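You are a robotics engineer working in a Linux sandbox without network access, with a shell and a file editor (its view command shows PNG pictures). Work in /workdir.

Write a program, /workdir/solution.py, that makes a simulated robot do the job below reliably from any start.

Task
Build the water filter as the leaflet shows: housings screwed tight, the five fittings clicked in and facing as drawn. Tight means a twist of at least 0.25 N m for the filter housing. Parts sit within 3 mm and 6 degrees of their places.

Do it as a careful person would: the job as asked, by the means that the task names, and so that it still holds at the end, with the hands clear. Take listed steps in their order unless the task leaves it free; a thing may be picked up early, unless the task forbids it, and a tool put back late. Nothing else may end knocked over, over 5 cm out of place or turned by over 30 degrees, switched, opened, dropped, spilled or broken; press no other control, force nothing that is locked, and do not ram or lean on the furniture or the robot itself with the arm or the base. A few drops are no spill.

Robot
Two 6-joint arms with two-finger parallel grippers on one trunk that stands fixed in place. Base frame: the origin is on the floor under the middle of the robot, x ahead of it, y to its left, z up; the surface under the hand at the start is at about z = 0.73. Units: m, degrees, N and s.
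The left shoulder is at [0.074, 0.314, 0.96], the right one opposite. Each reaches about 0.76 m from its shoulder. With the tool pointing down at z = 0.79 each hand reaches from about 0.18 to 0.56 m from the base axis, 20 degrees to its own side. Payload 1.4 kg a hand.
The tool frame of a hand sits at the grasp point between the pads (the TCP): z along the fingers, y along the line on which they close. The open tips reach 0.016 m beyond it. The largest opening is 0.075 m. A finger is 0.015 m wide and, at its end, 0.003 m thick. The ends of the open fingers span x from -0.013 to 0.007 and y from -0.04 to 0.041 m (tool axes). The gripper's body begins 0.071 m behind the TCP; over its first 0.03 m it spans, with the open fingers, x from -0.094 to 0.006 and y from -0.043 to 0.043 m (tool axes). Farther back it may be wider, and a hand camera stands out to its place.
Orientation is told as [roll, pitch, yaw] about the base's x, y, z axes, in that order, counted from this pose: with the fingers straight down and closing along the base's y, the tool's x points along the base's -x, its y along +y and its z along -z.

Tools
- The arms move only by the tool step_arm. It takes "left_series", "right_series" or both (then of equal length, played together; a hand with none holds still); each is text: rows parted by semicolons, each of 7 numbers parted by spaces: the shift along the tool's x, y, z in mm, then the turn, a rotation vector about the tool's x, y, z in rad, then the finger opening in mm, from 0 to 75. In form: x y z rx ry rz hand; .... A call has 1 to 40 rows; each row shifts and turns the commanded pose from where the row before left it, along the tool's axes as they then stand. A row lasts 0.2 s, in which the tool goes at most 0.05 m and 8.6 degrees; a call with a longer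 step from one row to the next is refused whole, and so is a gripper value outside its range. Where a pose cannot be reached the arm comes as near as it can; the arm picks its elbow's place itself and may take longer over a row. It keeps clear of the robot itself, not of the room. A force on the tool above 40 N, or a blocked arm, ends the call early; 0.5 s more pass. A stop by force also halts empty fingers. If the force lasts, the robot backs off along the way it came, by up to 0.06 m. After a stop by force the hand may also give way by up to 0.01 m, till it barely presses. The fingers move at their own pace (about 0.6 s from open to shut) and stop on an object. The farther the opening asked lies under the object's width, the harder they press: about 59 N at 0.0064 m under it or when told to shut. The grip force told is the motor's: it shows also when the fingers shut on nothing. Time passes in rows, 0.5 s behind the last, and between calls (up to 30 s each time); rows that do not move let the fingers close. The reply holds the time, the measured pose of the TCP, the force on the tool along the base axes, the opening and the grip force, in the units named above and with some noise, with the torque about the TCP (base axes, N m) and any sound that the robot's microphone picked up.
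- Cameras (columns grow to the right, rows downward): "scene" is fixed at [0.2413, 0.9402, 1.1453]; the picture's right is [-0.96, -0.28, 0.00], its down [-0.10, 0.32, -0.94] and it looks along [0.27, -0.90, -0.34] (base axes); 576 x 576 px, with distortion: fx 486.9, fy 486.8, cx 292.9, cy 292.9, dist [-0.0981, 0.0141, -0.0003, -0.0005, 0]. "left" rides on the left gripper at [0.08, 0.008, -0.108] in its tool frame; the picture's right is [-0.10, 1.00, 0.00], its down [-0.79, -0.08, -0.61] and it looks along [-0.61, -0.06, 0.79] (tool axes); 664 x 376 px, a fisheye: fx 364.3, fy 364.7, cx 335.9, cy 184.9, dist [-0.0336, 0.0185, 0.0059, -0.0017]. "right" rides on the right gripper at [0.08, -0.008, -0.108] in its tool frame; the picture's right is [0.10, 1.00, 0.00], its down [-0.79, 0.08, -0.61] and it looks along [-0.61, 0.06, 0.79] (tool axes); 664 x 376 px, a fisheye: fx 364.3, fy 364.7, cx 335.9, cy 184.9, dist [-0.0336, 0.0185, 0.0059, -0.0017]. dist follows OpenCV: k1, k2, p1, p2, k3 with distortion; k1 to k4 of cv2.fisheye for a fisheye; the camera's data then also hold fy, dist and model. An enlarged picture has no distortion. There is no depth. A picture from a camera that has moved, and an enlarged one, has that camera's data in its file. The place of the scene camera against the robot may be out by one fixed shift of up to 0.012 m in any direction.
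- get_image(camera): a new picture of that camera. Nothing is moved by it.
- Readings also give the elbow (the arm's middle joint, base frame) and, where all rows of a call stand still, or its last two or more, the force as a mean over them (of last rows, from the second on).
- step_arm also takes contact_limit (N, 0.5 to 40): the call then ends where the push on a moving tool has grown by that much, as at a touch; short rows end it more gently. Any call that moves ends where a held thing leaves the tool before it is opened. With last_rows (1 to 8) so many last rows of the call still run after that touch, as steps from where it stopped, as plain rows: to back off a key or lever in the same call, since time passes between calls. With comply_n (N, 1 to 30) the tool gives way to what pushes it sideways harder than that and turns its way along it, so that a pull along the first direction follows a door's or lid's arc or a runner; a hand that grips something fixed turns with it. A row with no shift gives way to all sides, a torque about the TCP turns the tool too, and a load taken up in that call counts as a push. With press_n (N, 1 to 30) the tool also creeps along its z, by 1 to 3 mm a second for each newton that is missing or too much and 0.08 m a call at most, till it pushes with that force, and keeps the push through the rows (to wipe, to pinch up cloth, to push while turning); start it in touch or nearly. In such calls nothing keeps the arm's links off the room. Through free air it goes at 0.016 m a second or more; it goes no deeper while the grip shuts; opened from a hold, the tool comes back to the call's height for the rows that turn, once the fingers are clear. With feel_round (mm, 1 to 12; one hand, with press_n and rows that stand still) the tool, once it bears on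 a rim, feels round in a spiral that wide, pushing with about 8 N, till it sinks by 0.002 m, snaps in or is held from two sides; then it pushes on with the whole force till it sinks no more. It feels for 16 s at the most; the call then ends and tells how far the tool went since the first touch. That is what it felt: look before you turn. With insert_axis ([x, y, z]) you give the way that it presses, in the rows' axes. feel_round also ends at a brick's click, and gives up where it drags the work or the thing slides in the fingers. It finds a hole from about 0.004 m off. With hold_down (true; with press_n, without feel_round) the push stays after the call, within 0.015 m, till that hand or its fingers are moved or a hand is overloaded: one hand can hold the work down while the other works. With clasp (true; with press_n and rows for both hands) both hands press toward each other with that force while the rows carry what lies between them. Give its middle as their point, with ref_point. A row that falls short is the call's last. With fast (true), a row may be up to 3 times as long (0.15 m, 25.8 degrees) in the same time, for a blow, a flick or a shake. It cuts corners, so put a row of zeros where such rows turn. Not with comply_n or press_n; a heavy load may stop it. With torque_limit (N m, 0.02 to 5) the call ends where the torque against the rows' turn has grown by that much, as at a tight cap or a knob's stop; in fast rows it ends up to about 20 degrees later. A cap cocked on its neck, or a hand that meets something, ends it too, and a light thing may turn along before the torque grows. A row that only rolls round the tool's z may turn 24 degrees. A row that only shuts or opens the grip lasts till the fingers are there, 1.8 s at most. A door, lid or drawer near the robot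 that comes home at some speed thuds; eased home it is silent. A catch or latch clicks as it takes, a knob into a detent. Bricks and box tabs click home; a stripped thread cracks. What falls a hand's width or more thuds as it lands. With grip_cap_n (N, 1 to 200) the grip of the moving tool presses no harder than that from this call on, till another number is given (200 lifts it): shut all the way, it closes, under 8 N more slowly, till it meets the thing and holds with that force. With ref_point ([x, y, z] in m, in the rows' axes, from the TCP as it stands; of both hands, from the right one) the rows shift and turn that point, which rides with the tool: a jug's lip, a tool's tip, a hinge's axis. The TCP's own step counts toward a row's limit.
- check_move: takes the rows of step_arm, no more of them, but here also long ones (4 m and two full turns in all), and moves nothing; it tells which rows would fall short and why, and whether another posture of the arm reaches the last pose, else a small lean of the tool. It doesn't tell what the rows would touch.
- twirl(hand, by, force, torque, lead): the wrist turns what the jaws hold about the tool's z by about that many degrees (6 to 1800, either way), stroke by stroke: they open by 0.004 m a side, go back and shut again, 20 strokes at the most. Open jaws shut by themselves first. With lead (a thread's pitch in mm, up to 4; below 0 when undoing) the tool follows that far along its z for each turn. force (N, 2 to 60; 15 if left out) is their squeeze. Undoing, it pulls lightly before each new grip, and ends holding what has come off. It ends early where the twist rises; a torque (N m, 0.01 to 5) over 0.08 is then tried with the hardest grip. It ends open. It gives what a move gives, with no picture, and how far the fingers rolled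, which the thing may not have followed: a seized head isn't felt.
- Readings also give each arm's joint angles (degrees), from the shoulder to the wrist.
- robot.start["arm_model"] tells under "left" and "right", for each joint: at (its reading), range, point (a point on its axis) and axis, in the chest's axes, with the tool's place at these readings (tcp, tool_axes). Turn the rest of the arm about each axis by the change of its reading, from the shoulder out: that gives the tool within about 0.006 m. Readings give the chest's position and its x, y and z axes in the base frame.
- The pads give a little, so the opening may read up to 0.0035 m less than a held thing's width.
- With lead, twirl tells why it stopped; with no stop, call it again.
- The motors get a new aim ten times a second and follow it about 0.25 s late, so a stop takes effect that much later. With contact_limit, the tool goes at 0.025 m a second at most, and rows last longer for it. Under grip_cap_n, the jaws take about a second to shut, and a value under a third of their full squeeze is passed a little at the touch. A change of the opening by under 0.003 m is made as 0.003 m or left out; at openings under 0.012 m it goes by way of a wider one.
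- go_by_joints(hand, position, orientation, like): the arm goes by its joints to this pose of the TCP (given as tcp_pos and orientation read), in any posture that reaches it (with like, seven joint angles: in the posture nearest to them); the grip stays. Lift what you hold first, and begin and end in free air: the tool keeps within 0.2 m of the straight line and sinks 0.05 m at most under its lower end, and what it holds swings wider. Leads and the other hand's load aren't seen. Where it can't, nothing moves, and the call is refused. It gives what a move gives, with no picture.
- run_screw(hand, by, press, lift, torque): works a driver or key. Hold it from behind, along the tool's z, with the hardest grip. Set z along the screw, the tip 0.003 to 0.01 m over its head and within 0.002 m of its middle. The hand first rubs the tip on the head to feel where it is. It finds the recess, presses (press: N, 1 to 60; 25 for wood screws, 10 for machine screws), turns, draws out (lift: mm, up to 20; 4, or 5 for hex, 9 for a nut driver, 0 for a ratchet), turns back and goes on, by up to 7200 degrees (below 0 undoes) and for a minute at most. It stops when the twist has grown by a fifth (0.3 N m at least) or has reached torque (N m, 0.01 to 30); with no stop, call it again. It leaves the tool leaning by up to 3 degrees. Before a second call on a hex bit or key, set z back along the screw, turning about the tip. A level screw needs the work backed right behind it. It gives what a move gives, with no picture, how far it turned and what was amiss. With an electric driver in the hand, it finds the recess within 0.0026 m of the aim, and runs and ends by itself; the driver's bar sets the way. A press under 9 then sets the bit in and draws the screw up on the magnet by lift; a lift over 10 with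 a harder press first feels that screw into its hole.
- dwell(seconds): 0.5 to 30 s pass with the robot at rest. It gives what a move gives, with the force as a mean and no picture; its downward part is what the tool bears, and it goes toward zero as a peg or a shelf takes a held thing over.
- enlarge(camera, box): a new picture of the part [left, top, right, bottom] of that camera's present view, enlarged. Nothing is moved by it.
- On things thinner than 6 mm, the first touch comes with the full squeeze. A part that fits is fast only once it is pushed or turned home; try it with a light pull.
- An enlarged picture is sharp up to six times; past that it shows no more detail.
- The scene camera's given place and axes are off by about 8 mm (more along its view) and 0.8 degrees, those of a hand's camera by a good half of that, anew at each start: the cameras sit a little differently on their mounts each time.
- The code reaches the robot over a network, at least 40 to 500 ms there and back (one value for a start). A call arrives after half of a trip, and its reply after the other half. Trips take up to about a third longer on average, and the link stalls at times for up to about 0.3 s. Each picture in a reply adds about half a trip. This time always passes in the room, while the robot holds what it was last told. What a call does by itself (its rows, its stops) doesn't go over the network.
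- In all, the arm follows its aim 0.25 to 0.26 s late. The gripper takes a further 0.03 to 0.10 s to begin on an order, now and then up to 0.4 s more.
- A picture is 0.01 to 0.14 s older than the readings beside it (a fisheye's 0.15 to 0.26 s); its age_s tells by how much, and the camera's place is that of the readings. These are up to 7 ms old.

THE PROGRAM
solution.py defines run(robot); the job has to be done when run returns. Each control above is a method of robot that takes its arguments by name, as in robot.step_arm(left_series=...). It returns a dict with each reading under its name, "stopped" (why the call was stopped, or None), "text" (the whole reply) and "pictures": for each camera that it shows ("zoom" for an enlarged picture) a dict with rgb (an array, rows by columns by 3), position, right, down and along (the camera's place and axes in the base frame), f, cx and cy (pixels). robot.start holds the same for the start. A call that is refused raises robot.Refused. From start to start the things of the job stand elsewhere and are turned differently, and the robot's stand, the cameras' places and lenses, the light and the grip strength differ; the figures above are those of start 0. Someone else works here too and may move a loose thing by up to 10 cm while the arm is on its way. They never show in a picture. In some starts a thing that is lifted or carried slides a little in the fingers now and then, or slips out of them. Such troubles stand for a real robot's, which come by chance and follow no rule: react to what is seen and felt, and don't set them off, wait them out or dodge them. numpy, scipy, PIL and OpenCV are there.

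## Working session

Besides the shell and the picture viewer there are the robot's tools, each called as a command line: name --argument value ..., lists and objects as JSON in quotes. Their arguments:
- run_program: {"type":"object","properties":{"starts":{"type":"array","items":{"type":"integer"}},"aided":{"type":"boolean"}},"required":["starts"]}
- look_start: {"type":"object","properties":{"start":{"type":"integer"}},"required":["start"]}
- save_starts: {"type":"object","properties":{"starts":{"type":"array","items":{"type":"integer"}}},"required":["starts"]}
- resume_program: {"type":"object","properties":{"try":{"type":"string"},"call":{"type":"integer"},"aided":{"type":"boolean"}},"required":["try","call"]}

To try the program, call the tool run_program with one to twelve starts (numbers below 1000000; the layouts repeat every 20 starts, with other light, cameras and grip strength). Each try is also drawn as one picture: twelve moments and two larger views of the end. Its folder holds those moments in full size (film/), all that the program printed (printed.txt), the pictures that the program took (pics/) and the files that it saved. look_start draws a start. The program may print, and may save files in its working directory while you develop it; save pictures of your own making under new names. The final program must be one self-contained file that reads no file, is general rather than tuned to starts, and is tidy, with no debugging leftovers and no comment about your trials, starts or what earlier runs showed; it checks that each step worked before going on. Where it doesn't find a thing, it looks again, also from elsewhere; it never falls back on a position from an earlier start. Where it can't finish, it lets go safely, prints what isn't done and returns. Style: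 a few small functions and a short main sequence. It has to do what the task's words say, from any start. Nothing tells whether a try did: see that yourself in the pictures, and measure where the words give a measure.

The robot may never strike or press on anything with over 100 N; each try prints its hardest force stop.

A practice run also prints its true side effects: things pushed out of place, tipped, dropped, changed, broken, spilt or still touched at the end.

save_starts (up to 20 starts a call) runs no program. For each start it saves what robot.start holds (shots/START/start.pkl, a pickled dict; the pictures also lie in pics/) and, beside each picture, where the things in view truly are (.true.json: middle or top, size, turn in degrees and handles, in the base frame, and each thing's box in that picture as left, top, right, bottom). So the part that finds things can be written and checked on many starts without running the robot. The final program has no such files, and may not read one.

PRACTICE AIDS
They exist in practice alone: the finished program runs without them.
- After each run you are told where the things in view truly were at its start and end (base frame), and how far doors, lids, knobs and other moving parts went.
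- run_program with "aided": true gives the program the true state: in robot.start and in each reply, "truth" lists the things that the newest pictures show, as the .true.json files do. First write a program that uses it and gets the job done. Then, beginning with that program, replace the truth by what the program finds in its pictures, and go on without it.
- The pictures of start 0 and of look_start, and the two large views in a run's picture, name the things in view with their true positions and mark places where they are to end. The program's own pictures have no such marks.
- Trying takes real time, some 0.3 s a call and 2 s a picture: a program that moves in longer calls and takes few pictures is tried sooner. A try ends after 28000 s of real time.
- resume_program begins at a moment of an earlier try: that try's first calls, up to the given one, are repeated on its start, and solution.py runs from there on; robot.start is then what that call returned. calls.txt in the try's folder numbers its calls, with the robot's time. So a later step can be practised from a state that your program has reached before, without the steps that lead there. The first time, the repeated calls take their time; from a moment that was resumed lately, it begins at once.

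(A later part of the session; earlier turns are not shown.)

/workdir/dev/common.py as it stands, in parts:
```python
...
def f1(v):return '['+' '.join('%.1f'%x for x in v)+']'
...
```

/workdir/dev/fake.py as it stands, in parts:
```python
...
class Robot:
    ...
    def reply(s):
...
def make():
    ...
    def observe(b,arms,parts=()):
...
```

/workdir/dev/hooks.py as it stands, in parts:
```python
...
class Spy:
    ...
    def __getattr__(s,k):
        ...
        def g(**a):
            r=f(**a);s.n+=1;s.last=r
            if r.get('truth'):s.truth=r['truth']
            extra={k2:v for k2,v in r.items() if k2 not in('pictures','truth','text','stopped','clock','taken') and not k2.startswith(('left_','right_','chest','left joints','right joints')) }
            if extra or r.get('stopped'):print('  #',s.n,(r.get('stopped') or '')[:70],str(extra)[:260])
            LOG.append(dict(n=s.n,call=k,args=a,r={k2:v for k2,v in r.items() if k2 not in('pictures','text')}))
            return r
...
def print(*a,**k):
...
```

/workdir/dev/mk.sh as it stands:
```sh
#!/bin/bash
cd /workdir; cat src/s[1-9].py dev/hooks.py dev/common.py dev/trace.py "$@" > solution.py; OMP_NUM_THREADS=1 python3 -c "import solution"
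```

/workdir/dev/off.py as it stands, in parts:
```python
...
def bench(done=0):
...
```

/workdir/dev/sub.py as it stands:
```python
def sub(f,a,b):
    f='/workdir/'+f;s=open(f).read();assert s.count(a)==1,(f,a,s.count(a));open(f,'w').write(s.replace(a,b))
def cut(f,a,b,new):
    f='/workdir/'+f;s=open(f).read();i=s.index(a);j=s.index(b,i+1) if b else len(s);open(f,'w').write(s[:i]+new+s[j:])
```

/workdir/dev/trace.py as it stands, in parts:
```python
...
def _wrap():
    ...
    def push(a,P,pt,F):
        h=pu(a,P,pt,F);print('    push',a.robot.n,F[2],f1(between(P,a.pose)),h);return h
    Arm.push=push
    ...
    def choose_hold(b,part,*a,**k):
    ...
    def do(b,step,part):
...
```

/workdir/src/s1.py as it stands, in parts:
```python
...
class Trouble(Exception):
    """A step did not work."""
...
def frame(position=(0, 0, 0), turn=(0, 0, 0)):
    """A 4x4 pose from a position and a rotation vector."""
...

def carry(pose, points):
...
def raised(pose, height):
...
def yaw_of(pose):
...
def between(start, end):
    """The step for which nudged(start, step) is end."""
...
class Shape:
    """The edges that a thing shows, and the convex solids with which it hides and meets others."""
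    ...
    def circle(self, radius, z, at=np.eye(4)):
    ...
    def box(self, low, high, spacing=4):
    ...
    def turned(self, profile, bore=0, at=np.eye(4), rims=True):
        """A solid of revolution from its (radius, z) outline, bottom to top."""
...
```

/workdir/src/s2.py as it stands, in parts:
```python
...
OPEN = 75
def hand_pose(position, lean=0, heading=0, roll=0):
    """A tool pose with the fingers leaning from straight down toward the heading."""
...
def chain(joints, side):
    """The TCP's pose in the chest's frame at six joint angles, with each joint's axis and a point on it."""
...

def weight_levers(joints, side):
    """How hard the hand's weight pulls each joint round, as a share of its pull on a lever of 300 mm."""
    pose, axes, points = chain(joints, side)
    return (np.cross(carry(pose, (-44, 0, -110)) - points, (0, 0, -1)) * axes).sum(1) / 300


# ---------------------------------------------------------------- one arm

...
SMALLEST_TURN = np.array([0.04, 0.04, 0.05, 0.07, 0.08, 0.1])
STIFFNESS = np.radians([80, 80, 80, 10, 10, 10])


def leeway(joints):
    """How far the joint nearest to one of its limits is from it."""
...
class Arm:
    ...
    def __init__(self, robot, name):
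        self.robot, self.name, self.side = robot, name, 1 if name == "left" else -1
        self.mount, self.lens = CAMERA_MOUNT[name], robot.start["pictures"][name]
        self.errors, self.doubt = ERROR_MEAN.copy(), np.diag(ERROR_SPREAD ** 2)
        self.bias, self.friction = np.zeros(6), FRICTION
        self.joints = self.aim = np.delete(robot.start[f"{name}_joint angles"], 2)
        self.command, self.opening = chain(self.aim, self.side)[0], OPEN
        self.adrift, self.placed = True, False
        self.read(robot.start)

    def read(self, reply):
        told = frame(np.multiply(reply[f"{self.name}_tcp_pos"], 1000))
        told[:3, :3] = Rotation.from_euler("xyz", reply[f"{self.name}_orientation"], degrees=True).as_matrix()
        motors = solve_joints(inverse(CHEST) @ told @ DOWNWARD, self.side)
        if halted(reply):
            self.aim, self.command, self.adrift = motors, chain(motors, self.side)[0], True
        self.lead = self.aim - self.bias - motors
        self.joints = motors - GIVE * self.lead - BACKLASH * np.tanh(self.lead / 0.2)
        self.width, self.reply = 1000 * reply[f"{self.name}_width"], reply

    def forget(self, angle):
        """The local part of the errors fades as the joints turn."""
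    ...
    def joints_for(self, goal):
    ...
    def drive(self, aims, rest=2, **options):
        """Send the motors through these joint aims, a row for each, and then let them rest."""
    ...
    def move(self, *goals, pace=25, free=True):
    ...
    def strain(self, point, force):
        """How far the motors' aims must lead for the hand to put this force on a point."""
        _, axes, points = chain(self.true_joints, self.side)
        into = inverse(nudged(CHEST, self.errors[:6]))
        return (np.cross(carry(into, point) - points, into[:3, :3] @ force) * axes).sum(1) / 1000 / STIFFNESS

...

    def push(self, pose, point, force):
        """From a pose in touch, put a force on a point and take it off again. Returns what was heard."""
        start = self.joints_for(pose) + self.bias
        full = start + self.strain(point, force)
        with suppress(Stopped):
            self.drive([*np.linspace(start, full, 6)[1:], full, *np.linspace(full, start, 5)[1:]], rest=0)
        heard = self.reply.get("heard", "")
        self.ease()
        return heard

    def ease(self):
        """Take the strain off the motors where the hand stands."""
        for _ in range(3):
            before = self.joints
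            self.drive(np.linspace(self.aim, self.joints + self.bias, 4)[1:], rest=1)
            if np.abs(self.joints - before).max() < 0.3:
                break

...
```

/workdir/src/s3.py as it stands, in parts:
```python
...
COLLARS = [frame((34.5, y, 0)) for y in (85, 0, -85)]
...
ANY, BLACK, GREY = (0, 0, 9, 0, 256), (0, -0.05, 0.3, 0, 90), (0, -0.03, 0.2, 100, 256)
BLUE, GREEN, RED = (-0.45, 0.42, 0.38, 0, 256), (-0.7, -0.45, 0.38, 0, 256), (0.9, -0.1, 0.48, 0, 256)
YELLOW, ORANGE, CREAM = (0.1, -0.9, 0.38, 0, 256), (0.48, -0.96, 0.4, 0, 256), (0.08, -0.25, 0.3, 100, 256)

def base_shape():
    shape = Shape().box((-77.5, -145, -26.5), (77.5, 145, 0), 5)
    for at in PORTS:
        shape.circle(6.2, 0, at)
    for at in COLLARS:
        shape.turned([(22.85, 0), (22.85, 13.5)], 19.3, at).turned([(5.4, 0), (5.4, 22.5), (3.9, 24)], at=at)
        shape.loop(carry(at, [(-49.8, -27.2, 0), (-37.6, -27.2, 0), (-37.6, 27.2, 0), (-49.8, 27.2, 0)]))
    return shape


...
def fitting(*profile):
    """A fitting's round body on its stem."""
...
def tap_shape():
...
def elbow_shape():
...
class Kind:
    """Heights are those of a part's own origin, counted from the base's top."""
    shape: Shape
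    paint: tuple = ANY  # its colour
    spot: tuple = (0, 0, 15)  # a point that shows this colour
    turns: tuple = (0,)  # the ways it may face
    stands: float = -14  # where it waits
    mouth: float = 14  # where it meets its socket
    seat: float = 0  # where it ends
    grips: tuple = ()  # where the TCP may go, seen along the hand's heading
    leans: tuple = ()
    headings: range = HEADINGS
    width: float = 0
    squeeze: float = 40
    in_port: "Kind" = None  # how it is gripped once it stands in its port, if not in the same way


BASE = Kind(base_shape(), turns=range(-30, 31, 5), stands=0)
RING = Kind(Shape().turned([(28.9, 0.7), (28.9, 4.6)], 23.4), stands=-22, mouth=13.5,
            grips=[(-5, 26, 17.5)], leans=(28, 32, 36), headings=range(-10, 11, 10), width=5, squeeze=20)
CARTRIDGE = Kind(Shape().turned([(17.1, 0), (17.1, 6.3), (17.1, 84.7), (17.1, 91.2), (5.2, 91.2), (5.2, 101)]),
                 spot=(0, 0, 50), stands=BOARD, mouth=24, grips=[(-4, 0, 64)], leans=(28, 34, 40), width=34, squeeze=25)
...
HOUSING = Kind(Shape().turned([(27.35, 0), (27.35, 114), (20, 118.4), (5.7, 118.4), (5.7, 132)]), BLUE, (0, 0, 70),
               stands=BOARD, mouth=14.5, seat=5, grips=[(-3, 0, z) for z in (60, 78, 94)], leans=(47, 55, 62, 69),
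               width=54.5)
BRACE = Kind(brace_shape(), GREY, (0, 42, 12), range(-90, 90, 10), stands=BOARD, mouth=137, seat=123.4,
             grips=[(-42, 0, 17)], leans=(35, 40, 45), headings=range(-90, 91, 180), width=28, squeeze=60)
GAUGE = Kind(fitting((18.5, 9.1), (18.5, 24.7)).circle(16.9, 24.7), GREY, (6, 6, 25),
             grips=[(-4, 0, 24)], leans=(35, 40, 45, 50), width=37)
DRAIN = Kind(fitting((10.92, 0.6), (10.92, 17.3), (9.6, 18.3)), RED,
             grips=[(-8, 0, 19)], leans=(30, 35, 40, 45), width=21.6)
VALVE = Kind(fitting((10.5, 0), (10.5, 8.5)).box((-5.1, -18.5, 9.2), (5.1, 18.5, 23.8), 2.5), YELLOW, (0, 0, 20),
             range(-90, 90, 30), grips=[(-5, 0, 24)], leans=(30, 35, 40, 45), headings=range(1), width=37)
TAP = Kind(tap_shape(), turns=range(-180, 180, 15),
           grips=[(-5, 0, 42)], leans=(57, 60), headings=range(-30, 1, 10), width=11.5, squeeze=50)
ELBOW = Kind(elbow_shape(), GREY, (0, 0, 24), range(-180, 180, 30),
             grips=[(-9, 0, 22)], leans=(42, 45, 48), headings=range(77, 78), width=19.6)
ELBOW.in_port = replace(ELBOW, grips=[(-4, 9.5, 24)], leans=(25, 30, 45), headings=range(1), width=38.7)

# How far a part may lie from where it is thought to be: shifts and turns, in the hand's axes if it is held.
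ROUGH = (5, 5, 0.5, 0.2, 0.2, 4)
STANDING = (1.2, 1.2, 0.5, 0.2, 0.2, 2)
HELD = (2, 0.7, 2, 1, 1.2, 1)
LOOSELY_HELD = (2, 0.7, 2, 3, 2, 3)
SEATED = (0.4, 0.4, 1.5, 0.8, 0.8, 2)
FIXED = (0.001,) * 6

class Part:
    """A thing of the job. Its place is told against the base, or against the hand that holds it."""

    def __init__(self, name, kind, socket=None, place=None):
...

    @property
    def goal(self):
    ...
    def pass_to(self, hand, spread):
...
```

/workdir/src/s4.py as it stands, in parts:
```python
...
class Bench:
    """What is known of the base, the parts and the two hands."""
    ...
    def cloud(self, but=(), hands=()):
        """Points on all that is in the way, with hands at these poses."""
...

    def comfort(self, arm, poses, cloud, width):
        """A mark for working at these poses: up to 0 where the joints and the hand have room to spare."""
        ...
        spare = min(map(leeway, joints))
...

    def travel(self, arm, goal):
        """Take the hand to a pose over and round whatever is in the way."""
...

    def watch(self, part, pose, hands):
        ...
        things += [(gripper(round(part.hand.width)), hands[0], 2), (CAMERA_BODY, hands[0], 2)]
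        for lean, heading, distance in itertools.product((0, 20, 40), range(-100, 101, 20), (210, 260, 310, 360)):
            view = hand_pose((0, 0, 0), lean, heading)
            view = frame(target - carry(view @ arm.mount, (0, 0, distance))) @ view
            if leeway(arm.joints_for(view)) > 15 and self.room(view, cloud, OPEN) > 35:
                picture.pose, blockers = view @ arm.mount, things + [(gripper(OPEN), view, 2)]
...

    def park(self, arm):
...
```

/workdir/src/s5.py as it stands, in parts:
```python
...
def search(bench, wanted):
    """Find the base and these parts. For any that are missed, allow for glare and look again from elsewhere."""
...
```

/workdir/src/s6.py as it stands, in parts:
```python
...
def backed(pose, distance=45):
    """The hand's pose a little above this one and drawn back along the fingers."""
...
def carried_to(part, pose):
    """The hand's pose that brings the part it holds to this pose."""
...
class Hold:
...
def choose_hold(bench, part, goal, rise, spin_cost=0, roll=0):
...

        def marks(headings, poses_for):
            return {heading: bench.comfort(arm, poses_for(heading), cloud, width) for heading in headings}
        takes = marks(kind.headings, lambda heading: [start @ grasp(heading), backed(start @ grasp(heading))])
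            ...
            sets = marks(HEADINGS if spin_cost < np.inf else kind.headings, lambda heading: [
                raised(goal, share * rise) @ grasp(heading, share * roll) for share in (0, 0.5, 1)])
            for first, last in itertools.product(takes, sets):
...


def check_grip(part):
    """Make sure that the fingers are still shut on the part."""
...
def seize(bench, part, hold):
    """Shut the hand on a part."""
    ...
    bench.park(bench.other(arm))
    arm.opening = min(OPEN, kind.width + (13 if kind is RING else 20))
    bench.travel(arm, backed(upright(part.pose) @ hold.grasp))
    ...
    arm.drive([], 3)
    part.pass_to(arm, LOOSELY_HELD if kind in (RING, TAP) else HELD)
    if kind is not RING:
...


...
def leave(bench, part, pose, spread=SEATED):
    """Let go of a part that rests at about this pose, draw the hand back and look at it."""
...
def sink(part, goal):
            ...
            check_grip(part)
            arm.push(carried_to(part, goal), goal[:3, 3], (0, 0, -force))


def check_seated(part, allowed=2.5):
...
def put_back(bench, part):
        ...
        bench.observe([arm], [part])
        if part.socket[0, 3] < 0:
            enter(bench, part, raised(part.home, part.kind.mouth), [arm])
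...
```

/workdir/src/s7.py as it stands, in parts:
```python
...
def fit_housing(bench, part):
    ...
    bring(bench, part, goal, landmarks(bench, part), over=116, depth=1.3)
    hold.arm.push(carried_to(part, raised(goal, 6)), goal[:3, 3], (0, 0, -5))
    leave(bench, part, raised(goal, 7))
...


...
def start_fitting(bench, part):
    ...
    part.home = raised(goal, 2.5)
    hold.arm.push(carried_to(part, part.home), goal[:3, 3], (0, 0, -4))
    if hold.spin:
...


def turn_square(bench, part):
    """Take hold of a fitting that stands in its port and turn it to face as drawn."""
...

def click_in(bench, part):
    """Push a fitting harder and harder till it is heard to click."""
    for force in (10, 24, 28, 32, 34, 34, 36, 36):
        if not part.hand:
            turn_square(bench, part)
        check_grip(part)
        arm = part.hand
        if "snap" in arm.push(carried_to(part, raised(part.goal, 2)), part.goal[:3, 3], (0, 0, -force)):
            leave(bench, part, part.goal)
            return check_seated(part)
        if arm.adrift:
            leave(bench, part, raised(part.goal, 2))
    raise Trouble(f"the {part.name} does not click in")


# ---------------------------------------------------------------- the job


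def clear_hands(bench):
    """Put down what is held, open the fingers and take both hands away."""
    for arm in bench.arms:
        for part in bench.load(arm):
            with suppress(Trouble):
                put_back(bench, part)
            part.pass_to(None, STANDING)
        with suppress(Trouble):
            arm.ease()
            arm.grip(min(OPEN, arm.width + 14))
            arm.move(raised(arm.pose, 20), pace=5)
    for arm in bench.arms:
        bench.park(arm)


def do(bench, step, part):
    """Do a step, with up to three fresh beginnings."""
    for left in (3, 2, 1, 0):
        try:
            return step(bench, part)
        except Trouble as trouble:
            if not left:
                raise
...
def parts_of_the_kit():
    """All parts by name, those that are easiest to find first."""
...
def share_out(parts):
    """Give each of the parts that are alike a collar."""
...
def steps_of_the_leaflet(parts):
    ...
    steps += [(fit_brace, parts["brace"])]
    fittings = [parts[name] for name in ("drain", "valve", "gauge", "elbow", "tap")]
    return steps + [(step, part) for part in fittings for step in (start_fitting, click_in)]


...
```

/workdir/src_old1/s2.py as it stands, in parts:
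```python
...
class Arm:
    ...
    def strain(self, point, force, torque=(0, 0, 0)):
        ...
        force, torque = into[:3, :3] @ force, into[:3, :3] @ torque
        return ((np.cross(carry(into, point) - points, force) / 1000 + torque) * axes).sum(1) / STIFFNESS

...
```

```bash
cd /workdir && export OMP_NUM_THREADS=1
python3 - <<'E'
exec(open('dev/sub.py').read())
cut('src/s2.py','def weight_levers','# ---------------------------------------------------------------- one arm','''def levers(joints, side, point=(0, 0, 0)):
    """The lever that a downward force on a point of the tool has about each joint."""
    pose, axes, points = chain(joints, side)
    return (np.cross(carry(pose, point) - points, (0, 0, -1)) * axes).sum(1)


def weight_levers(joints, side):
    return levers(joints, side, (-44, 0, -110)) / 300


''')
sub('src/s2.py','''STIFFNESS = np.radians([80, 80, 80, 10, 10, 10])
''','''STIFFNESS = 1000 * np.radians([80, 80, 80, 10, 10, 10])  # N mm for each degree
MOST_STRAIN = 28  # a joint that lags farther behind its aim counts as blocked
''')
sub('src/s2.py',".sum(1) / 1000 / STIFFNESS",".sum(1) / STIFFNESS")
cut('src/s2.py','    def push(self','    def ease(','''    def push(self, pose, point, force):
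        """From a pose in touch, press down on a point and let off again. Tells whether something clicked."""
        start, lead, clicks = self.joints_for(pose) + self.bias, self.strain(point, (0, 0, -force)), self.clicks
        full = start + lead * min(1, MOST_STRAIN / np.abs(lead).max())
        with suppress(Stopped):
            self.drive([*np.linspace(start, full, 6)[1:], full, *np.linspace(full, start, 5)[1:]], rest=0)
        self.ease()
        return self.clicks > clicks

''')
sub('src/s2.py',"self.adrift, self.placed = True, False","self.adrift, self.placed, self.clicks = True, False, 0")
sub('src/s2.py','''reply[f"{self.name}_width"], reply
''','''reply[f"{self.name}_width"], reply
        self.clicks += "snap" in reply.get("heard", "")
''')
# kinds
s=open('src/s3.py').read()
i=s.index('# How far a part may lie');j=s.index('class Part:')
pri=s[i:j].replace('SEATED = (0.4, 0.4, 1.5, 0.8, 0.8, 2)','SEATED = (0.4, 0.4, 1.5, 0.8, 0.8, 5)').rstrip()+'\n'
s=s[:i].rstrip()+'\n\n\n'+s[j:]
s=s.replace('''

def base_shape():''','\n'+pri+'''

def base_shape():''')
open('src/s3.py','w').write(s)
sub('src/s3.py','''    width: float = 0
    squeeze: float = 40
''','''    width: float = 0  # between the pads
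    gape: float = 20  # how much wider the fingers come
    squeeze: float = 40
    held: tuple = HELD
    push: float = 0  # how hard its stem may have to be pushed into its port
''')
cut('src/s3.py','RING = Kind','CARTRIDGE = Kind','''RING = Kind(Shape().turned([(28.9, 0.7), (28.9, 4.6)], 23.4), stands=-22, mouth=13.5, grips=[(-5, 26, 17.5)],
            leans=(28, 32, 36), headings=range(-10, 11, 10), width=5, gape=13, squeeze=20, held=LOOSELY_HELD)
''')
cut('src/s3.py','GAUGE = Kind','class Part:','''GAUGE = Kind(fitting((18.5, 9.1), (18.5, 24.7)).circle(16.9, 24.7), GREY, (6, 6, 25),
             grips=[(-4, 0, 24)], leans=(35, 40, 45, 50), width=37, push=30)
DRAIN = Kind(fitting((10.92, 0.6), (10.92, 17.3), (9.6, 18.3)), RED,
             grips=[(-8, 0, 19)], leans=(30, 35, 40, 45), width=21.6, push=34)
VALVE = Kind(fitting((10.5, 0), (10.5, 8.5)).box((-5.1, -18.5, 9.2), (5.1, 18.5, 23.8), 2.5), YELLOW, (0, 0, 20),
             range(-90, 90, 30), grips=[(-5, 0, 24)], leans=(30, 35, 40, 45), headings=range(1), width=37, push=34)
ELBOW = Kind(elbow_shape(), GREY, (0, 0, 24), range(-180, 180, 30),
             grips=[(-9, 0, 22)], leans=(42, 45, 48), headings=range(77, 78), width=19.6, push=4)
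ELBOW.in_port = replace(ELBOW, grips=[(-4, 9.5, 24)], leans=(30, 35, 40, 45), headings=range(1), width=38.7, push=34)
TAP = Kind(tap_shape(), turns=range(-180, 180, 15), grips=[(-5, 0, 42)], leans=(55, 58), headings=range(-30, 1, 10),
           width=11.5, squeeze=50, held=LOOSELY_HELD, push=38)
SPOUT = replace(TAP, grips=[(-66, 0, 106)], leans=(15, 20, 25), headings=range(90, 91), gape=45, squeeze=12, push=0)


''')
cut('src/s4.py','    def comfort(','    def travel(','''    def comfort(self, arm, poses, cloud, width, push=0):
        """A mark for working at these poses: up to 0 where the joints and the hand have room to spare."""
        joints = [arm.joints_for(pose) for pose in poses]
        spare = min(map(leeway, joints))
        if spare < 2:
            return -np.inf
        room = min(self.room(pose, cloud, width) for pose in poses)
        twist = max(abs(angles[4] - 90) + abs(angles[5]) for angles in joints)
        strain = push * np.abs(levers(joints[0], arm.side) / STIFFNESS).max()
        faults = (40 - spare) / 8, (16 - room) / 3, twist / 50, abs(joints[0][0]) / 25, (strain - 22) / 2
        return -sum(max(0, fault) ** 2 for fault in faults)

''')
sub('src/s6.py','''        def marks(headings, poses_for):
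            return {heading: bench.comfort(arm, poses_for(heading), cloud, width) for heading in headings}''','''        def marks(headings, poses_for, push=0):
            return {heading: bench.comfort(arm, poses_for(heading), cloud, width, push) for heading in headings}''')
sub('src/s6.py',"share * roll) for share in (0, 0.5, 1)])","share * roll) for share in (0, 0.5, 1)], kind.push)")
sub('src/s6.py',"kind.width + (13 if kind is RING else 20))","kind.width + kind.gape)")
sub('src/s6.py',"part.pass_to(arm, LOOSELY_HELD if kind in (RING, TAP) else HELD)","part.pass_to(arm, kind.held)")
sub('src/s6.py',"goal[:3, 3], (0, 0, -force))","goal[:3, 3], force)")
sub('src/s6.py',"if part.socket[0, 3] < 0:","if part.kind.push:")
sub('src/s7.py',"goal[:3, 3], (0, 0, -5))","goal[:3, 3], 5)")
sub('src/s7.py',"goal[:3, 3], (0, 0, -4))","goal[:3, 3], 4)")
cut('src/s7.py','def click_in(','# ---------------------------------------------------------------- the job','''def click_in(bench, part):
    """Push a fitting harder and harder till it is heard to click."""
    for force in (10, 24, 28, 32, 36, 38, 38):
        if not part.hand:
            turn_square(bench, part)
        check_grip(part)
        arm = part.hand
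        if arm.push(carried_to(part, raised(part.goal, 2)), part.goal[:3, 3], force):
            return leave(bench, part, part.goal)
        if arm.adrift:
            leave(bench, part, raised(part.goal, 2))
    raise Trouble(f"the {part.name} does not click in")


def face(bench, part):
    """Make sure that a fitting is down in its port and faces as drawn."""
    for _ in range(3):
        if part.share > 0.45 and abs(yaw_of(part.pose)) < 3.5:
            return check_seated(part, 3)
        turn_square(bench, part)
        leave(bench, part, part.goal)
    raise Trouble(f"the {part.name} does not face as drawn")


def face_by_touch(bench, part):
    """Chrome mirrors false edges, so the tap's facing is felt and set with its spout between the pads."""
    part.kind = SPOUT
    hold = choose_hold(bench, part, part.goal, 0, spin_cost=np.inf)
    seize(bench, part, hold)
    arm, aim = hold.arm, hold.arm.pose
    for _ in range(6):
        aside = arm.pose[0, 3] - part.goal[0, 3]
        if abs(aside) < 1:
            break
        aim = frame((-aside, 0, 0)) @ aim
        arm.move(aim, pace=4, free=False)
    leave(bench, part, part.goal)
    if abs(aside) > 3:
        raise Trouble(f"the {part.name} does not face as drawn")


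''')
sub('src/s7.py','''    fittings = [parts[name] for name in ("drain", "valve", "gauge", "elbow", "tap")]
    return steps + [(step, part) for part in fittings for step in (start_fitting, click_in)]
''','''    for name in ("drain", "valve", "gauge", "elbow", "tap"):
        steps += [(step, parts[name]) for step in (start_fitting, click_in, face_by_touch if name == "tap" else face)]
    return steps
''')
sub('dev/trace.py',"a.robot.n,F[2],f1(between(P,a.pose)),h)","a.robot.n,-F,f1(between(P,a.pose)),'snap'*h)")
sub('dev/hooks.py',"'clock','taken')","'clock','taken','stops so far')")
E
cat dev/fake.py; sed -n 1,30p src/s3.py
```

```text
"""kinematic dry run: no vision, no contact"""
import sys;sys.path.insert(0,'/workdir')
import solution as S
from solution import *
class Robot:
    class Refused(Exception):pass
    def __init__(s):
        s.start=pickle.load(open('/workdir/shots/0/start.pkl','rb'));s.n=0;s.t=0;s.r={k:v for k,v in s.start.items() if k!='pictures'};s.truth=None
    def reply(s):
        s.n+=1;s.t+=.8
        for a in s.b.arms:
            told=CHEST@a.command@DOWNWARD;load=s.b.load(a)
            s.r[a.name+'_tcp_pos']=told[:3,3]/1000;s.r[a.name+'_orientation']=Rotation.from_matrix(told[:3,:3]).as_euler('xyz',degrees=True)
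            s.r[a.name+'_width']=(a.opening or s.w)/1000;s.r[a.name+'_moment']=[0,0,.6 if s.k>22 else .1]
        return dict(s.r,clock=s.t,heard='snap')
    def step_arm(s,**k):
        s.t+=.2*(1+[v for n,v in k.items() if 'series' in n][0].count(';'));s.k+=sys._getframe(4).f_code.co_name in('move','swing');return s.reply()
    def go_by_joints(s,**k):return s.reply()
def make():
    r=Robot();b=r.b=Bench(r);P=known(b);r.k=0;r.w=0
    for a in b.arms:a.errors=np.r_[-O,np.zeros(21)];a.friction=a.friction*0;a.placed=True
    S.FRICTION=S.FRICTION*0
    def observe(b,arms,parts=()):
        r.t+=.5
        for p in[b.base,*parts]:p.share=1
    Bench.observe=observe
    def rub(a,P,pt,o,f):a.move(raised(P,-2))
    Arm.rub=rub;Arm.push=lambda a,P,pt,F:(a.move(P),'snap')[1]
    S.save=lambda *a:None;pr=S.print;S.print=lambda *a:None if a[0].startswith('    ') else pr(*a)
    return r,b,P
if __name__=='__main__':
    r,b,P=make()
    for k,(step,part) in enumerate(steps_of_the_leaflet(P)):
        if k<int(sys.argv[1]):part.place=part.goal;part.spread=SEATED;continue
        r.w=part.kind.width;r.k=0
        try:
            print(step.__name__,end=' ');t=time.time();step(b,part);print('   ok t%.0f cpu %.0f'%(r.t,time.time()-t))
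        except Trouble as e:print('TROUBLE',e);part.hand=None;part.place=part.goal;part.spread=SEATED
# ---------------------------------------------------------------- the parts

COLLARS = [frame((34.5, y, 0)) for y in (85, 0, -85)]
PORTS = [frame((-45.5, y, 0)) for y in (122, 60, 0, -60, -122)]
BOARD = -30
HEADINGS = range(-90, 91, 10)

# Colours: the logarithms of red and of blue over green, how far off they may be, and the range of brightness.
ANY, BLACK, GREY = (0, 0, 9, 0, 256), (0, -0.05, 0.3, 0, 90), (0, -0.03, 0.2, 100, 256)
BLUE, GREEN, RED = (-0.45, 0.42, 0.38, 0, 256), (-0.7, -0.45, 0.38, 0, 256), (0.9, -0.1, 0.48, 0, 256)
YELLOW, ORANGE, CREAM = (0.1, -0.9, 0.38, 0, 256), (0.48, -0.96, 0.4, 0, 256), (0.08, -0.25, 0.3, 100, 256)

# How far a part may lie from where it is thought to be: shifts and turns, in the hand's axes if it is held.
ROUGH = (5, 5, 0.5, 0.2, 0.2, 4)
STANDING = (1.2, 1.2, 0.5, 0.2, 0.2, 2)
HELD = (2, 0.7, 2, 1, 1.2, 1)
LOOSELY_HELD = (2, 0.7, 2, 3, 2, 3)
SEATED = (0.4, 0.4, 1.5, 0.8, 0.8, 5)
FIXED = (0.001,) * 6


def base_shape():
    shape = Shape().box((-77.5, -145, -26.5), (77.5, 145, 0), 5)
    for at in PORTS:
        shape.circle(6.2, 0, at)
    for at in COLLARS:
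        shape.turned([(22.85, 0), (22.85, 13.5)], 19.3, at).turned([(5.4, 0), (5.4, 22.5), (3.9, 24)], at=at)
        shape.loop(carry(at, [(-49.8, -27.2, 0), (-37.6, -27.2, 0), (-37.6, 27.2, 0), (-49.8, 27.2, 0)]))
    return shape
```

```bash
cd /workdir && export OMP_NUM_THREADS=1 && cat > dev/e22.py <<'E'
def trial(robot):
    b=Bench(robot);P=parts_of_the_kit();search(b,list(P.values()));share_out(P.values())
    for k in range(3):b.parts.append(Part('phantom%d'%k,HOUSING,COLLARS[k],raised(COLLARS[k],5)))
    b.parts.append(Part('phantomb',BRACE,COLLARS[1],raised(COLLARS[1],123.4)))
    for s,p in steps_of_the_leaflet(P)[-15:]:
        if p.name in('drain','gauge'):continue
        try:do(b,s,p)
        except Trouble as t:print('GAVE UP',t);clear_hands(b)
    a=b.right;b.park(b.left);a.opening=OPEN
    for x,y,z,l,h in[(-70,-30,170,5,0),(-50,-130,150,15,60),(-110,-60,100,35,20)]:
        try:b.travel(a,P['tap'].goal@hand_pose((x,y,z),l,h));b.observe([a])
        except Trouble as t:print('VIEW',x,t)
E
dev/mk.sh dev/e22.py && sed -i 's/r.w=part.kind.width;r.k=0/r.w=(part.kind.in_port if step.__name__=="click_in" and part.kind.in_port else part.kind).width;r.k=0/' dev/fake.py && python3 dev/fake.py 16
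```

```text
start_fitting HOLD drain right z 19 lean 35 head 10 spin 0 mark -6.8
  eye [-64.8 171.4 67.9]
   ok t43 cpu 3
click_in    ok t53 cpu 0
face    ok t53 cpu 0
start_fitting HOLD valve right z 24 lean 35 head -0 spin 0 mark -6.2
  eye [-122.3 94.6 67.9]
   ok t94 cpu 2
click_in    ok t104 cpu 0
face    ok t104 cpu 0
start_fitting HOLD gauge left z 24 lean 50 head -60 spin 0 mark -11.2
  eye [-170.3 -58.6 67.3]
   ok t149 cpu 3
click_in    ok t158 cpu 0
face    ok t158 cpu 0
start_fitting HOLD elbow right z 22 lean 42 head 77 spin -17 mark -50.6
  eye [-203.6 190.9 67.9]
   ok t209 cpu 2
click_in HOLD elbow left z 24 lean 35 head -0 spin 0 mark -1.1
   ok t238 cpu 0
face    ok t238 cpu 0
start_fitting HOLD tap right z 42 lean 55 head -20 spin 0 mark -9.6
  eye NONE
   ok t274 cpu 1
click_in    ok t283 cpu 0
face_by_touch HOLD tap right z 106 lean 25 head 90 spin 0 mark -18.2
   ok t306 cpu 1
```

```bash
cd /workdir && export OMP_NUM_THREADS=1 && cat > dev/t4.py <<'E'
exec(open('/workdir/dev/fake.py').read().split("if __name__")[0])
r,b,P=make()
for s,p in steps_of_the_leaflet(P)[:-3]:p.place=p.goal;p.spread=SEATED
p=P['tap'];home=p.place;p.place=p.goal;cloud=b.cloud([p])
for a in b.arms:
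  for h in(60,75,90):
    for lean in(15,25,35,45):
        g=p.goal@frame((0,-62,0),(0,0,h))@hand_pose((-4,0,106),lean);print(a.name[0],h,lean,f1(a.joints_for(g)),'%.0f %.1f'%(b.room(g,cloud,56),b.comfort(a,[g,backed(g)],cloud,56)))
  break
a=b.right
for lean in(15,25,35,45):
    g=p.goal@frame((0,-62,0),(0,0,90))@hand_pose((-4,0,106),lean);print(a.name[0],lean,f1(a.joints_for(g)),f1(a.joints_for(backed(g))),'%.0f %.1f'%(b.room(g,cloud,56),b.comfort(a,[g,backed(g)],cloud,56)))
g=frame(turn=(0,0,-20))@hand_pose((-5,0,42),55);hands=[raised(p.goal,z)@g for z in(22,25,36,0)];hands.append(backed(hands[-1]));cloud=b.cloud([p],hands);arm=b.left;target=carry(p.goal,(0,0,32))
for lean,heading,distance in itertools.product((0,20,40,55),range(-100,101,20),(210,260,310,360,410)):
    view=hand_pose((0,0,0),lean,heading);view=frame(target-carry(view@arm.mount,(0,0,distance)))@view
    l=leeway(arm.joints_for(view))
    if l>8 and b.room(view,cloud,OPEN)>20:print(lean,heading,distance,'%.0f %.0f'%(l,b.room(view,cloud,OPEN)),f1(view[:3,3]))
E
python3 dev/t4.py; grep -h "HOLD gauge\|HOLD drain\|HOLD valve" runs/039*/out.txt | sort | cut -c1-60
```

```text
l 60 15 [45.6 73.9 14.5 95.7 104.4 106.1] 61 -inf
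l 60 25 [48.2 74.5 14.5 99.3 113.7 110.0] 80 -inf
l 60 35 [50.8 75.7 14.5 103.7 122.4 114.8] 83 -inf
l 60 45 [53.1 77.5 14.5 109.4 130.6 121.1] 74 -inf
l 75 15 [45.5 74.1 14.5 99.2 102.9 121.4] 59 -inf
l 75 25 [47.9 75.0 14.5 104.7 110.8 125.5] 72 -inf
l 75 35 [50.1 76.5 14.5 110.9 118.0 130.6] 76 -inf
l 75 45 [52.0 78.5 14.5 118.1 124.4 136.8] 71 -inf
l 90 15 [45.4 74.3 14.5 102.1 100.5 136.4] 51 -inf
l 90 25 [47.3 75.5 14.5 109.0 106.6 140.1] 55 -inf
l 90 35 [49.1 77.1 14.5 116.3 112.1 144.6] 59 -inf
l 90 45 [50.6 79.2 14.5 124.0 116.7 149.8] 56 -inf
r 15 [21.3 43.1 66.6 64.7 76.0 -68.0] [19.9 41.9 56.4 76.4 75.9 -69.4] 51 -16.1
r 25 [17.7 39.7 73.0 59.2 66.3 -70.6] [15.4 37.8 64.7 70.5 66.0 -73.1] 55 -12.2
r 35 [14.1 37.7 78.3 54.3 56.2 -72.9] [10.8 35.5 71.1 65.9 55.7 -76.9] 59 -10.3
r 45 [10.6 36.9 82.7 50.0 46.0 -75.1] [6.5 34.9 76.0 62.7 45.4 -80.9] 56 -9.8
20 -80 360 24 32 [-65.2 69.1 151.4]
20 -80 410 19 47 [-69.6 111.1 178.1]
20 -60 410 33 29 [-147.9 88.8 178.1]
40 -80 360 51 31 [-70.3 97.9 78.6]
40 -80 410 46 32 [-75.8 146.5 89.4]
40 -60 360 45 35 [-144.0 76.2 78.6]
40 -60 410 40 59 [-165.8 119.9 89.4]
40 -40 410 25 22 [-241.3 64.2 89.4]
40 -20 410 36 24 [-293.2 -14.0 89.4]
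40 0 410 45 22 [-315.2 -105.3 89.4]
40 20 360 18 23 [-257.8 -184.6 78.6]
40 20 410 9 39 [-304.6 -198.5 89.4]
55 -60 360 29 24 [-146.3 80.1 19.9]
55 -60 410 23 21 [-168.7 124.8 17.6]
55 -40 360 14 21 [-209.4 33.4 19.9]
55 -20 410 18 21 [-298.5 -12.1 17.6]
55 0 410 34 21 [-320.8 -105.3 17.6]
55 20 360 15 24 [-262.1 -186.2 19.9]
HOLD drain left z 19 lean 45 head -50 spin 0 mark -6.2
HOLD drain left z 19 lean 45 head -50 spin 0 mark -6.4
HOLD drain left z 19 lean 45 head -50 spin 0 mark -6.5
HOLD drain right z 19 lean 35 head 10 spin 0 mark -6.3
HOLD gauge left z 24 lean 50 head -60 spin 0 mark -10.8
HOLD gauge left z 24 lean 50 head -70 spin 0 mark -10.0
HOLD gauge left z 24 lean 50 head -70 spin 0 mark -10.9
HOLD gauge left z 24 lean 50 head -70 spin 0 mark -9.6
HOLD valve right z 24 lean 35 head -0 spin 0 mark -5.2
HOLD valve right z 24 lean 35 head -0 spin 0 mark -6.6
HOLD valve right z 24 lean 35 head -0 spin 0 mark -6.9
HOLD valve right z 24 lean 35 head -0 spin 0 mark -8.0
```

```bash
cd /workdir && export OMP_NUM_THREADS=1 && python3 - <<'E'
exec(open('dev/sub.py').read())
sub('src/s4.py',"range(-100, 101, 20), (210, 260, 310, 360))","range(-100, 101, 10), range(210, 411, 50))")
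sub('src/s4.py',"self.room(view, cloud, OPEN) > 35","self.room(view, cloud, OPEN) > 32")
sub('src/s3.py',"leans=(15, 20, 25), headings=range(90, 91)","leans=(20, 25, 30), headings=range(90, 91)")
E
dev/mk.sh dev/e22.py && python3 dev/fake.py 16 | grep -v "^face \|^click_in  "
```

```text
start_fitting HOLD drain right z 19 lean 35 head 10 spin 0 mark -6.8
  eye [-64.8 171.4 67.9]
   ok t43 cpu 5
start_fitting HOLD valve right z 24 lean 35 head -0 spin 0 mark -6.2
  eye [-94.3 105.5 68.0]
   ok t94 cpu 3
start_fitting HOLD gauge left z 24 lean 50 head -60 spin 0 mark -11.2
  eye [-170.3 -58.6 67.3]
   ok t149 cpu 4
start_fitting HOLD elbow right z 22 lean 42 head 77 spin -17 mark -50.6
  eye [-189.2 217.4 67.8]
   ok t210 cpu 4
click_in HOLD elbow left z 24 lean 35 head -0 spin 0 mark -1.1
   ok t239 cpu 0
start_fitting HOLD tap right z 42 lean 55 head -20 spin 0 mark -9.6
  eye [-69.6 111.2 178.1]
   ok t280 cpu 2
face_by_touch HOLD tap right z 106 lean 30 head 90 spin 0 mark -16.7
   ok t317 cpu 1
```

run_program --starts '[15,9,5,2,3,18]' --aided true

```text
start 15: the program ran to its end; ended at 516 s after 224 calls; force stops 0; side effects: none; picture: runs/042_start15/film.png
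truly, at the start (base frame, m): sealing ring middle [0.395, 0.267, 0.755], turned -90.0 degrees; sediment cartridge middle [0.595, 0.345, 0.796], turned -90.0 degrees; centring cap middle [0.495, 0.265, 0.752], turned -90.0 degrees; sealing ring middle [0.395, 0.345, 0.755], turned -90.0 degrees; carbon cartridge middle [0.595, 0.425, 0.796], turned -90.0 degrees; centring cap middle [0.495, 0.345, 0.752], turned -90.0 degrees; sealing ring middle [0.395, 0.423, 0.755], turned -90.0 degrees; resin cartridge middle [0.595, 0.265, 0.796], turned -90.0 degrees; centring cap middle [0.495, 0.425, 0.752], turned -90.0 degrees; top brace middle [0.38, 0.055, 0.751], turned -90.0 degrees; filter housing middle [0.595, -0.155, 0.811], turned -90.0 degrees; filter housing middle [0.595, -0.24, 0.811], turned -90.0 degrees; filter housing middle [0.595, -0.325, 0.811], turned -90.0 degrees; inlet elbow middle [0.385, -0.32, 0.77], turned -90.0 degrees; pressure gauge middle [0.385, -0.265, 0.766], turned -90.0 degrees; drain stopper middle [0.385, -0.14, 0.763], turned -90.0 degrees
truly, at the end (base frame, m): sealing ring middle [0.395, 0.267, 0.755], turned -90.0 degrees; sediment cartridge middle [0.595, 0.345, 0.796], turned -90.0 degrees; centring cap middle [0.495, 0.265, 0.752], turned -90.0 degrees; sealing ring middle [0.395, 0.345, 0.755], turned -90.0 degrees; carbon cartridge middle [0.595, 0.425, 0.796], turned -90.0 degrees; centring cap middle [0.495, 0.345, 0.752], turned -90.0 degrees; sealing ring middle [0.395, 0.423, 0.755], turned -90.0 degrees; resin cartridge middle [0.595, 0.265, 0.796], turned -90.0 degrees; centring cap middle [0.495, 0.425, 0.752], turned -90.0 degrees; top brace middle [0.38, 0.055, 0.751], turned -90.0 degrees; filter housing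 middle [0.595, -0.155, 0.811], turned -90.0 degrees; filter housing middle [0.595, -0.24, 0.811], turned -90.0 degrees; filter housing middle [0.595, -0.325, 0.811], turned -90.0 degrees; inlet elbow middle [0.487, 0.186, 0.784], turned -91.0 degrees; pressure gauge middle [0.385, -0.265, 0.766], turned -90.0 degrees; drain stopper middle [0.385, -0.14, 0.763], turned -90.0 degrees

start 9: the program ran to its end; ended at 517 s after 213 calls; force stops 0; side effects: none; picture: runs/042_start9/film.png
truly, at the start (base frame, m): sealing ring middle [0.395, 0.267, 0.755], turned -90.0 degrees; sediment cartridge middle [0.595, 0.345, 0.796], turned -90.0 degrees; centring cap middle [0.495, 0.265, 0.752], turned -90.0 degrees; sealing ring middle [0.395, 0.345, 0.755], turned -90.0 degrees; carbon cartridge middle [0.595, 0.425, 0.796], turned -90.0 degrees; centring cap middle [0.495, 0.345, 0.752], turned -90.0 degrees; sealing ring middle [0.395, 0.423, 0.755], turned -90.0 degrees; resin cartridge middle [0.595, 0.265, 0.796], turned -90.0 degrees; centring cap middle [0.495, 0.425, 0.752], turned -90.0 degrees; top brace middle [0.38, 0.055, 0.751], turned -90.0 degrees; filter housing middle [0.595, -0.155, 0.811], turned -90.0 degrees; filter housing middle [0.595, -0.24, 0.811], turned -90.0 degrees; filter housing middle [0.595, -0.325, 0.811], turned -90.0 degrees; inlet elbow middle [0.385, -0.32, 0.77], turned -90.0 degrees; pressure gauge middle [0.385, -0.265, 0.766], turned -90.0 degrees; drain stopper middle [0.385, -0.14, 0.763], turned -90.0 degrees
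truly, at the end (base frame, m): sealing ring middle [0.395, 0.267, 0.755], turned -90.0 degrees; sediment cartridge middle [0.595, 0.345, 0.796], turned -90.0 degrees; centring cap middle [0.495, 0.265, 0.752], turned -90.0 degrees; sealing ring middle [0.395, 0.345, 0.755], turned -90.0 degrees; carbon cartridge middle [0.595, 0.425, 0.796], turned -90.0 degrees; centring cap middle [0.495, 0.345, 0.752], turned -90.0 degrees; sealing ring middle [0.395, 0.423, 0.755], turned -90.0 degrees; resin cartridge middle [0.595, 0.265, 0.796], turned -90.0 degrees; centring cap middle [0.495, 0.425, 0.752], turned -90.0 degrees; top brace middle [0.38, 0.055, 0.751], turned -90.0 degrees; filter housing middle [0.595, -0.155, 0.811], turned -90.0 degrees; filter housing middle [0.595, -0.24, 0.811], turned -90.0 degrees; filter housing middle [0.595, -0.325, 0.811], turned -90.0 degrees; inlet elbow middle [0.487, 0.186, 0.784], turned -91.0 degrees; pressure gauge middle [0.385, -0.265, 0.766], turned -90.0 degrees; drain stopper middle [0.385, -0.14, 0.763], turned -90.0 degrees

start 5: the program ran to its end; ended at 436 s after 167 calls; force stops 0; side effects: none; picture: runs/042_start5/film.png
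truly, at the start (base frame, m): sealing ring middle [0.395, 0.267, 0.755], turned -90.0 degrees; sediment cartridge middle [0.595, 0.345, 0.796], turned -90.0 degrees; centring cap middle [0.495, 0.265, 0.752], turned -90.0 degrees; sealing ring middle [0.395, 0.345, 0.755], turned -90.0 degrees; carbon cartridge middle [0.595, 0.425, 0.796], turned -90.0 degrees; centring cap middle [0.495, 0.345, 0.752], turned -90.0 degrees; sealing ring middle [0.395, 0.423, 0.755], turned -90.0 degrees; resin cartridge middle [0.595, 0.265, 0.796], turned -90.0 degrees; centring cap middle [0.495, 0.425, 0.752], turned -90.0 degrees; top brace middle [0.38, 0.055, 0.751], turned -90.0 degrees; filter housing middle [0.595, -0.155, 0.811], turned -90.0 degrees; filter housing middle [0.595, -0.24, 0.811], turned -90.0 degrees; filter housing middle [0.595, -0.325, 0.811], turned -90.0 degrees; inlet elbow middle [0.385, -0.32, 0.77], turned -90.0 degrees; pressure gauge middle [0.385, -0.265, 0.766], turned -90.0 degrees; drain stopper middle [0.385, -0.14, 0.763], turned -90.0 degrees
truly, at the end (base frame, m): sealing ring middle [0.395, 0.267, 0.755], turned -90.0 degrees; sediment cartridge middle [0.595, 0.345, 0.796], turned -90.0 degrees; centring cap middle [0.495, 0.265, 0.752], turned -90.0 degrees; sealing ring middle [0.395, 0.345, 0.755], turned -90.0 degrees; carbon cartridge middle [0.595, 0.425, 0.796], turned -90.0 degrees; centring cap middle [0.495, 0.345, 0.752], turned -90.0 degrees; sealing ring middle [0.395, 0.423, 0.755], turned -90.0 degrees; resin cartridge middle [0.595, 0.265, 0.796], turned -90.0 degrees; centring cap middle [0.495, 0.425, 0.752], turned -90.0 degrees; top brace middle [0.38, 0.055, 0.751], turned -90.0 degrees; filter housing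 middle [0.595, -0.155, 0.811], turned -90.0 degrees; filter housing middle [0.595, -0.24, 0.811], turned -90.0 degrees; filter housing middle [0.595, -0.325, 0.811], turned -90.0 degrees; inlet elbow middle [0.487, 0.187, 0.784], turned -92.0 degrees; pressure gauge middle [0.385, -0.265, 0.766], turned -90.0 degrees; drain stopper middle [0.385, -0.14, 0.763], turned -90.0 degrees

start 2: the program ran to its end; ended at 490 s after 219 calls; force stops 0; side effects: none; picture: runs/042_start2/film.png
truly, at the start (base frame, m): sealing ring middle [0.395, 0.267, 0.755], turned -90.0 degrees; sediment cartridge middle [0.595, 0.345, 0.796], turned -90.0 degrees; centring cap middle [0.495, 0.265, 0.752], turned -90.0 degrees; sealing ring middle [0.395, 0.345, 0.755], turned -90.0 degrees; carbon cartridge middle [0.595, 0.425, 0.796], turned -90.0 degrees; centring cap middle [0.495, 0.345, 0.752], turned -90.0 degrees; sealing ring middle [0.395, 0.423, 0.755], turned -90.0 degrees; resin cartridge middle [0.595, 0.265, 0.796], turned -90.0 degrees; centring cap middle [0.495, 0.425, 0.752], turned -90.0 degrees; top brace middle [0.38, 0.055, 0.751], turned -90.0 degrees; filter housing middle [0.595, -0.155, 0.811], turned -90.0 degrees; filter housing middle [0.595, -0.24, 0.811], turned -90.0 degrees; filter housing middle [0.595, -0.325, 0.811], turned -90.0 degrees; inlet elbow middle [0.385, -0.32, 0.77], turned -90.0 degrees; pressure gauge middle [0.385, -0.265, 0.766], turned -90.0 degrees; drain stopper middle [0.385, -0.14, 0.763], turned -90.0 degrees
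truly, at the end (base frame, m): sealing ring middle [0.395, 0.267, 0.755], turned -90.0 degrees; sediment cartridge middle [0.595, 0.345, 0.796], turned -90.0 degrees; centring cap middle [0.495, 0.265, 0.752], turned -90.0 degrees; sealing ring middle [0.395, 0.345, 0.755], turned -90.0 degrees; carbon cartridge middle [0.595, 0.425, 0.796], turned -90.0 degrees; centring cap middle [0.495, 0.345, 0.752], turned -90.0 degrees; sealing ring middle [0.395, 0.423, 0.755], turned -90.0 degrees; resin cartridge middle [0.595, 0.265, 0.796], turned -90.0 degrees; centring cap middle [0.495, 0.425, 0.752], turned -90.0 degrees; top brace middle [0.38, 0.055, 0.751], turned -90.0 degrees; filter housing middle [0.595, -0.155, 0.811], turned -90.0 degrees; filter housing middle [0.595, -0.24, 0.811], turned -90.0 degrees; filter housing middle [0.595, -0.325, 0.811], turned -90.0 degrees; inlet elbow middle [0.487, 0.186, 0.784], turned -91.0 degrees; pressure gauge middle [0.385, -0.265, 0.766], turned -90.0 degrees; drain stopper middle [0.385, -0.14, 0.763], turned -90.0 degrees

start 3: the program ran to its end; ended at 408 s after 176 calls; force stops 0; side effects: none; picture: runs/042_start3/film.png
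truly, at the start (base frame, m): sealing ring middle [0.395, 0.267, 0.755], turned -90.0 degrees; sediment cartridge middle [0.595, 0.345, 0.796], turned -90.0 degrees; centring cap middle [0.495, 0.265, 0.752], turned -90.0 degrees; sealing ring middle [0.395, 0.345, 0.755], turned -90.0 degrees; carbon cartridge middle [0.595, 0.425, 0.796], turned -90.0 degrees; centring cap middle [0.495, 0.345, 0.752], turned -90.0 degrees; sealing ring middle [0.395, 0.423, 0.755], turned -90.0 degrees; resin cartridge middle [0.595, 0.265, 0.796], turned -90.0 degrees; centring cap middle [0.495, 0.425, 0.752], turned -90.0 degrees; top brace middle [0.38, 0.055, 0.751], turned -90.0 degrees; filter housing middle [0.595, -0.155, 0.811], turned -90.0 degrees; filter housing middle [0.595, -0.24, 0.811], turned -90.0 degrees; filter housing middle [0.595, -0.325, 0.811], turned -90.0 degrees; inlet elbow middle [0.385, -0.32, 0.77], turned -90.0 degrees; pressure gauge middle [0.385, -0.265, 0.766], turned -90.0 degrees; drain stopper middle [0.385, -0.14, 0.763], turned -90.0 degrees
truly, at the end (base frame, m): sealing ring middle [0.395, 0.267, 0.755], turned -90.0 degrees; sediment cartridge middle [0.595, 0.345, 0.796], turned -90.0 degrees; centring cap middle [0.495, 0.265, 0.752], turned -90.0 degrees; sealing ring middle [0.395, 0.345, 0.755], turned -90.0 degrees; carbon cartridge middle [0.595, 0.425, 0.796], turned -90.0 degrees; centring cap middle [0.495, 0.345, 0.752], turned -90.0 degrees; sealing ring middle [0.395, 0.423, 0.755], turned -90.0 degrees; resin cartridge middle [0.595, 0.265, 0.796], turned -90.0 degrees; centring cap middle [0.495, 0.425, 0.752], turned -90.0 degrees; top brace middle [0.38, 0.055, 0.751], turned -90.0 degrees; filter housing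 middle [0.595, -0.155, 0.811], turned -90.0 degrees; filter housing middle [0.595, -0.24, 0.811], turned -90.0 degrees; filter housing middle [0.595, -0.325, 0.811], turned -90.0 degrees; inlet elbow middle [0.487, 0.184, 0.784], turned -88.0 degrees; pressure gauge middle [0.385, -0.265, 0.766], turned -90.0 degrees; drain stopper middle [0.385, -0.14, 0.763], turned -90.0 degrees

start 18: the program ran to its end; ended at 1260 s after 508 calls; force stops 0; side effects: none; picture: runs/042_start18/film.png
truly, at the start (base frame, m): sealing ring middle [0.395, 0.267, 0.755], turned -90.0 degrees; sediment cartridge middle [0.595, 0.345, 0.796], turned -90.0 degrees; centring cap middle [0.495, 0.265, 0.752], turned -90.0 degrees; sealing ring middle [0.395, 0.345, 0.755], turned -90.0 degrees; carbon cartridge middle [0.595, 0.425, 0.796], turned -90.0 degrees; centring cap middle [0.495, 0.345, 0.752], turned -90.0 degrees; sealing ring middle [0.395, 0.423, 0.755], turned -90.0 degrees; resin cartridge middle [0.595, 0.265, 0.796], turned -90.0 degrees; centring cap middle [0.495, 0.425, 0.752], turned -90.0 degrees; top brace middle [0.38, 0.055, 0.751], turned -90.0 degrees; filter housing middle [0.595, -0.155, 0.811], turned -90.0 degrees; filter housing middle [0.595, -0.24, 0.811], turned -90.0 degrees; filter housing middle [0.595, -0.325, 0.811], turned -90.0 degrees; inlet elbow middle [0.385, -0.32, 0.77], turned -90.0 degrees; pressure gauge middle [0.385, -0.265, 0.766], turned -90.0 degrees; drain stopper middle [0.385, -0.14, 0.763], turned -90.0 degrees
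truly, at the end (base frame, m): sealing ring middle [0.395, 0.267, 0.755], turned -90.0 degrees; sediment cartridge middle [0.595, 0.345, 0.796], turned -90.0 degrees; centring cap middle [0.495, 0.265, 0.752], turned -90.0 degrees; sealing ring middle [0.395, 0.345, 0.755], turned -90.0 degrees; carbon cartridge middle [0.595, 0.425, 0.796], turned -90.0 degrees; centring cap middle [0.495, 0.345, 0.752], turned -90.0 degrees; sealing ring middle [0.395, 0.423, 0.755], turned -90.0 degrees; resin cartridge middle [0.595, 0.265, 0.796], turned -90.0 degrees; centring cap middle [0.495, 0.425, 0.752], turned -90.0 degrees; top brace middle [0.38, 0.055, 0.751], turned -90.0 degrees; filter housing middle [0.595, -0.155, 0.811], turned -90.0 degrees; filter housing middle [0.602, -0.24, 0.811], turned -90.0 degrees; filter housing middle [0.595, -0.325, 0.811], turned -90.0 degrees; inlet elbow middle [0.487, 0.186, 0.784], turned -90.0 degrees; pressure gauge middle [0.385, -0.265, 0.766], turned -90.0 degrees; drain stopper middle [0.385, -0.14, 0.763], turned -90.0 degrees
```

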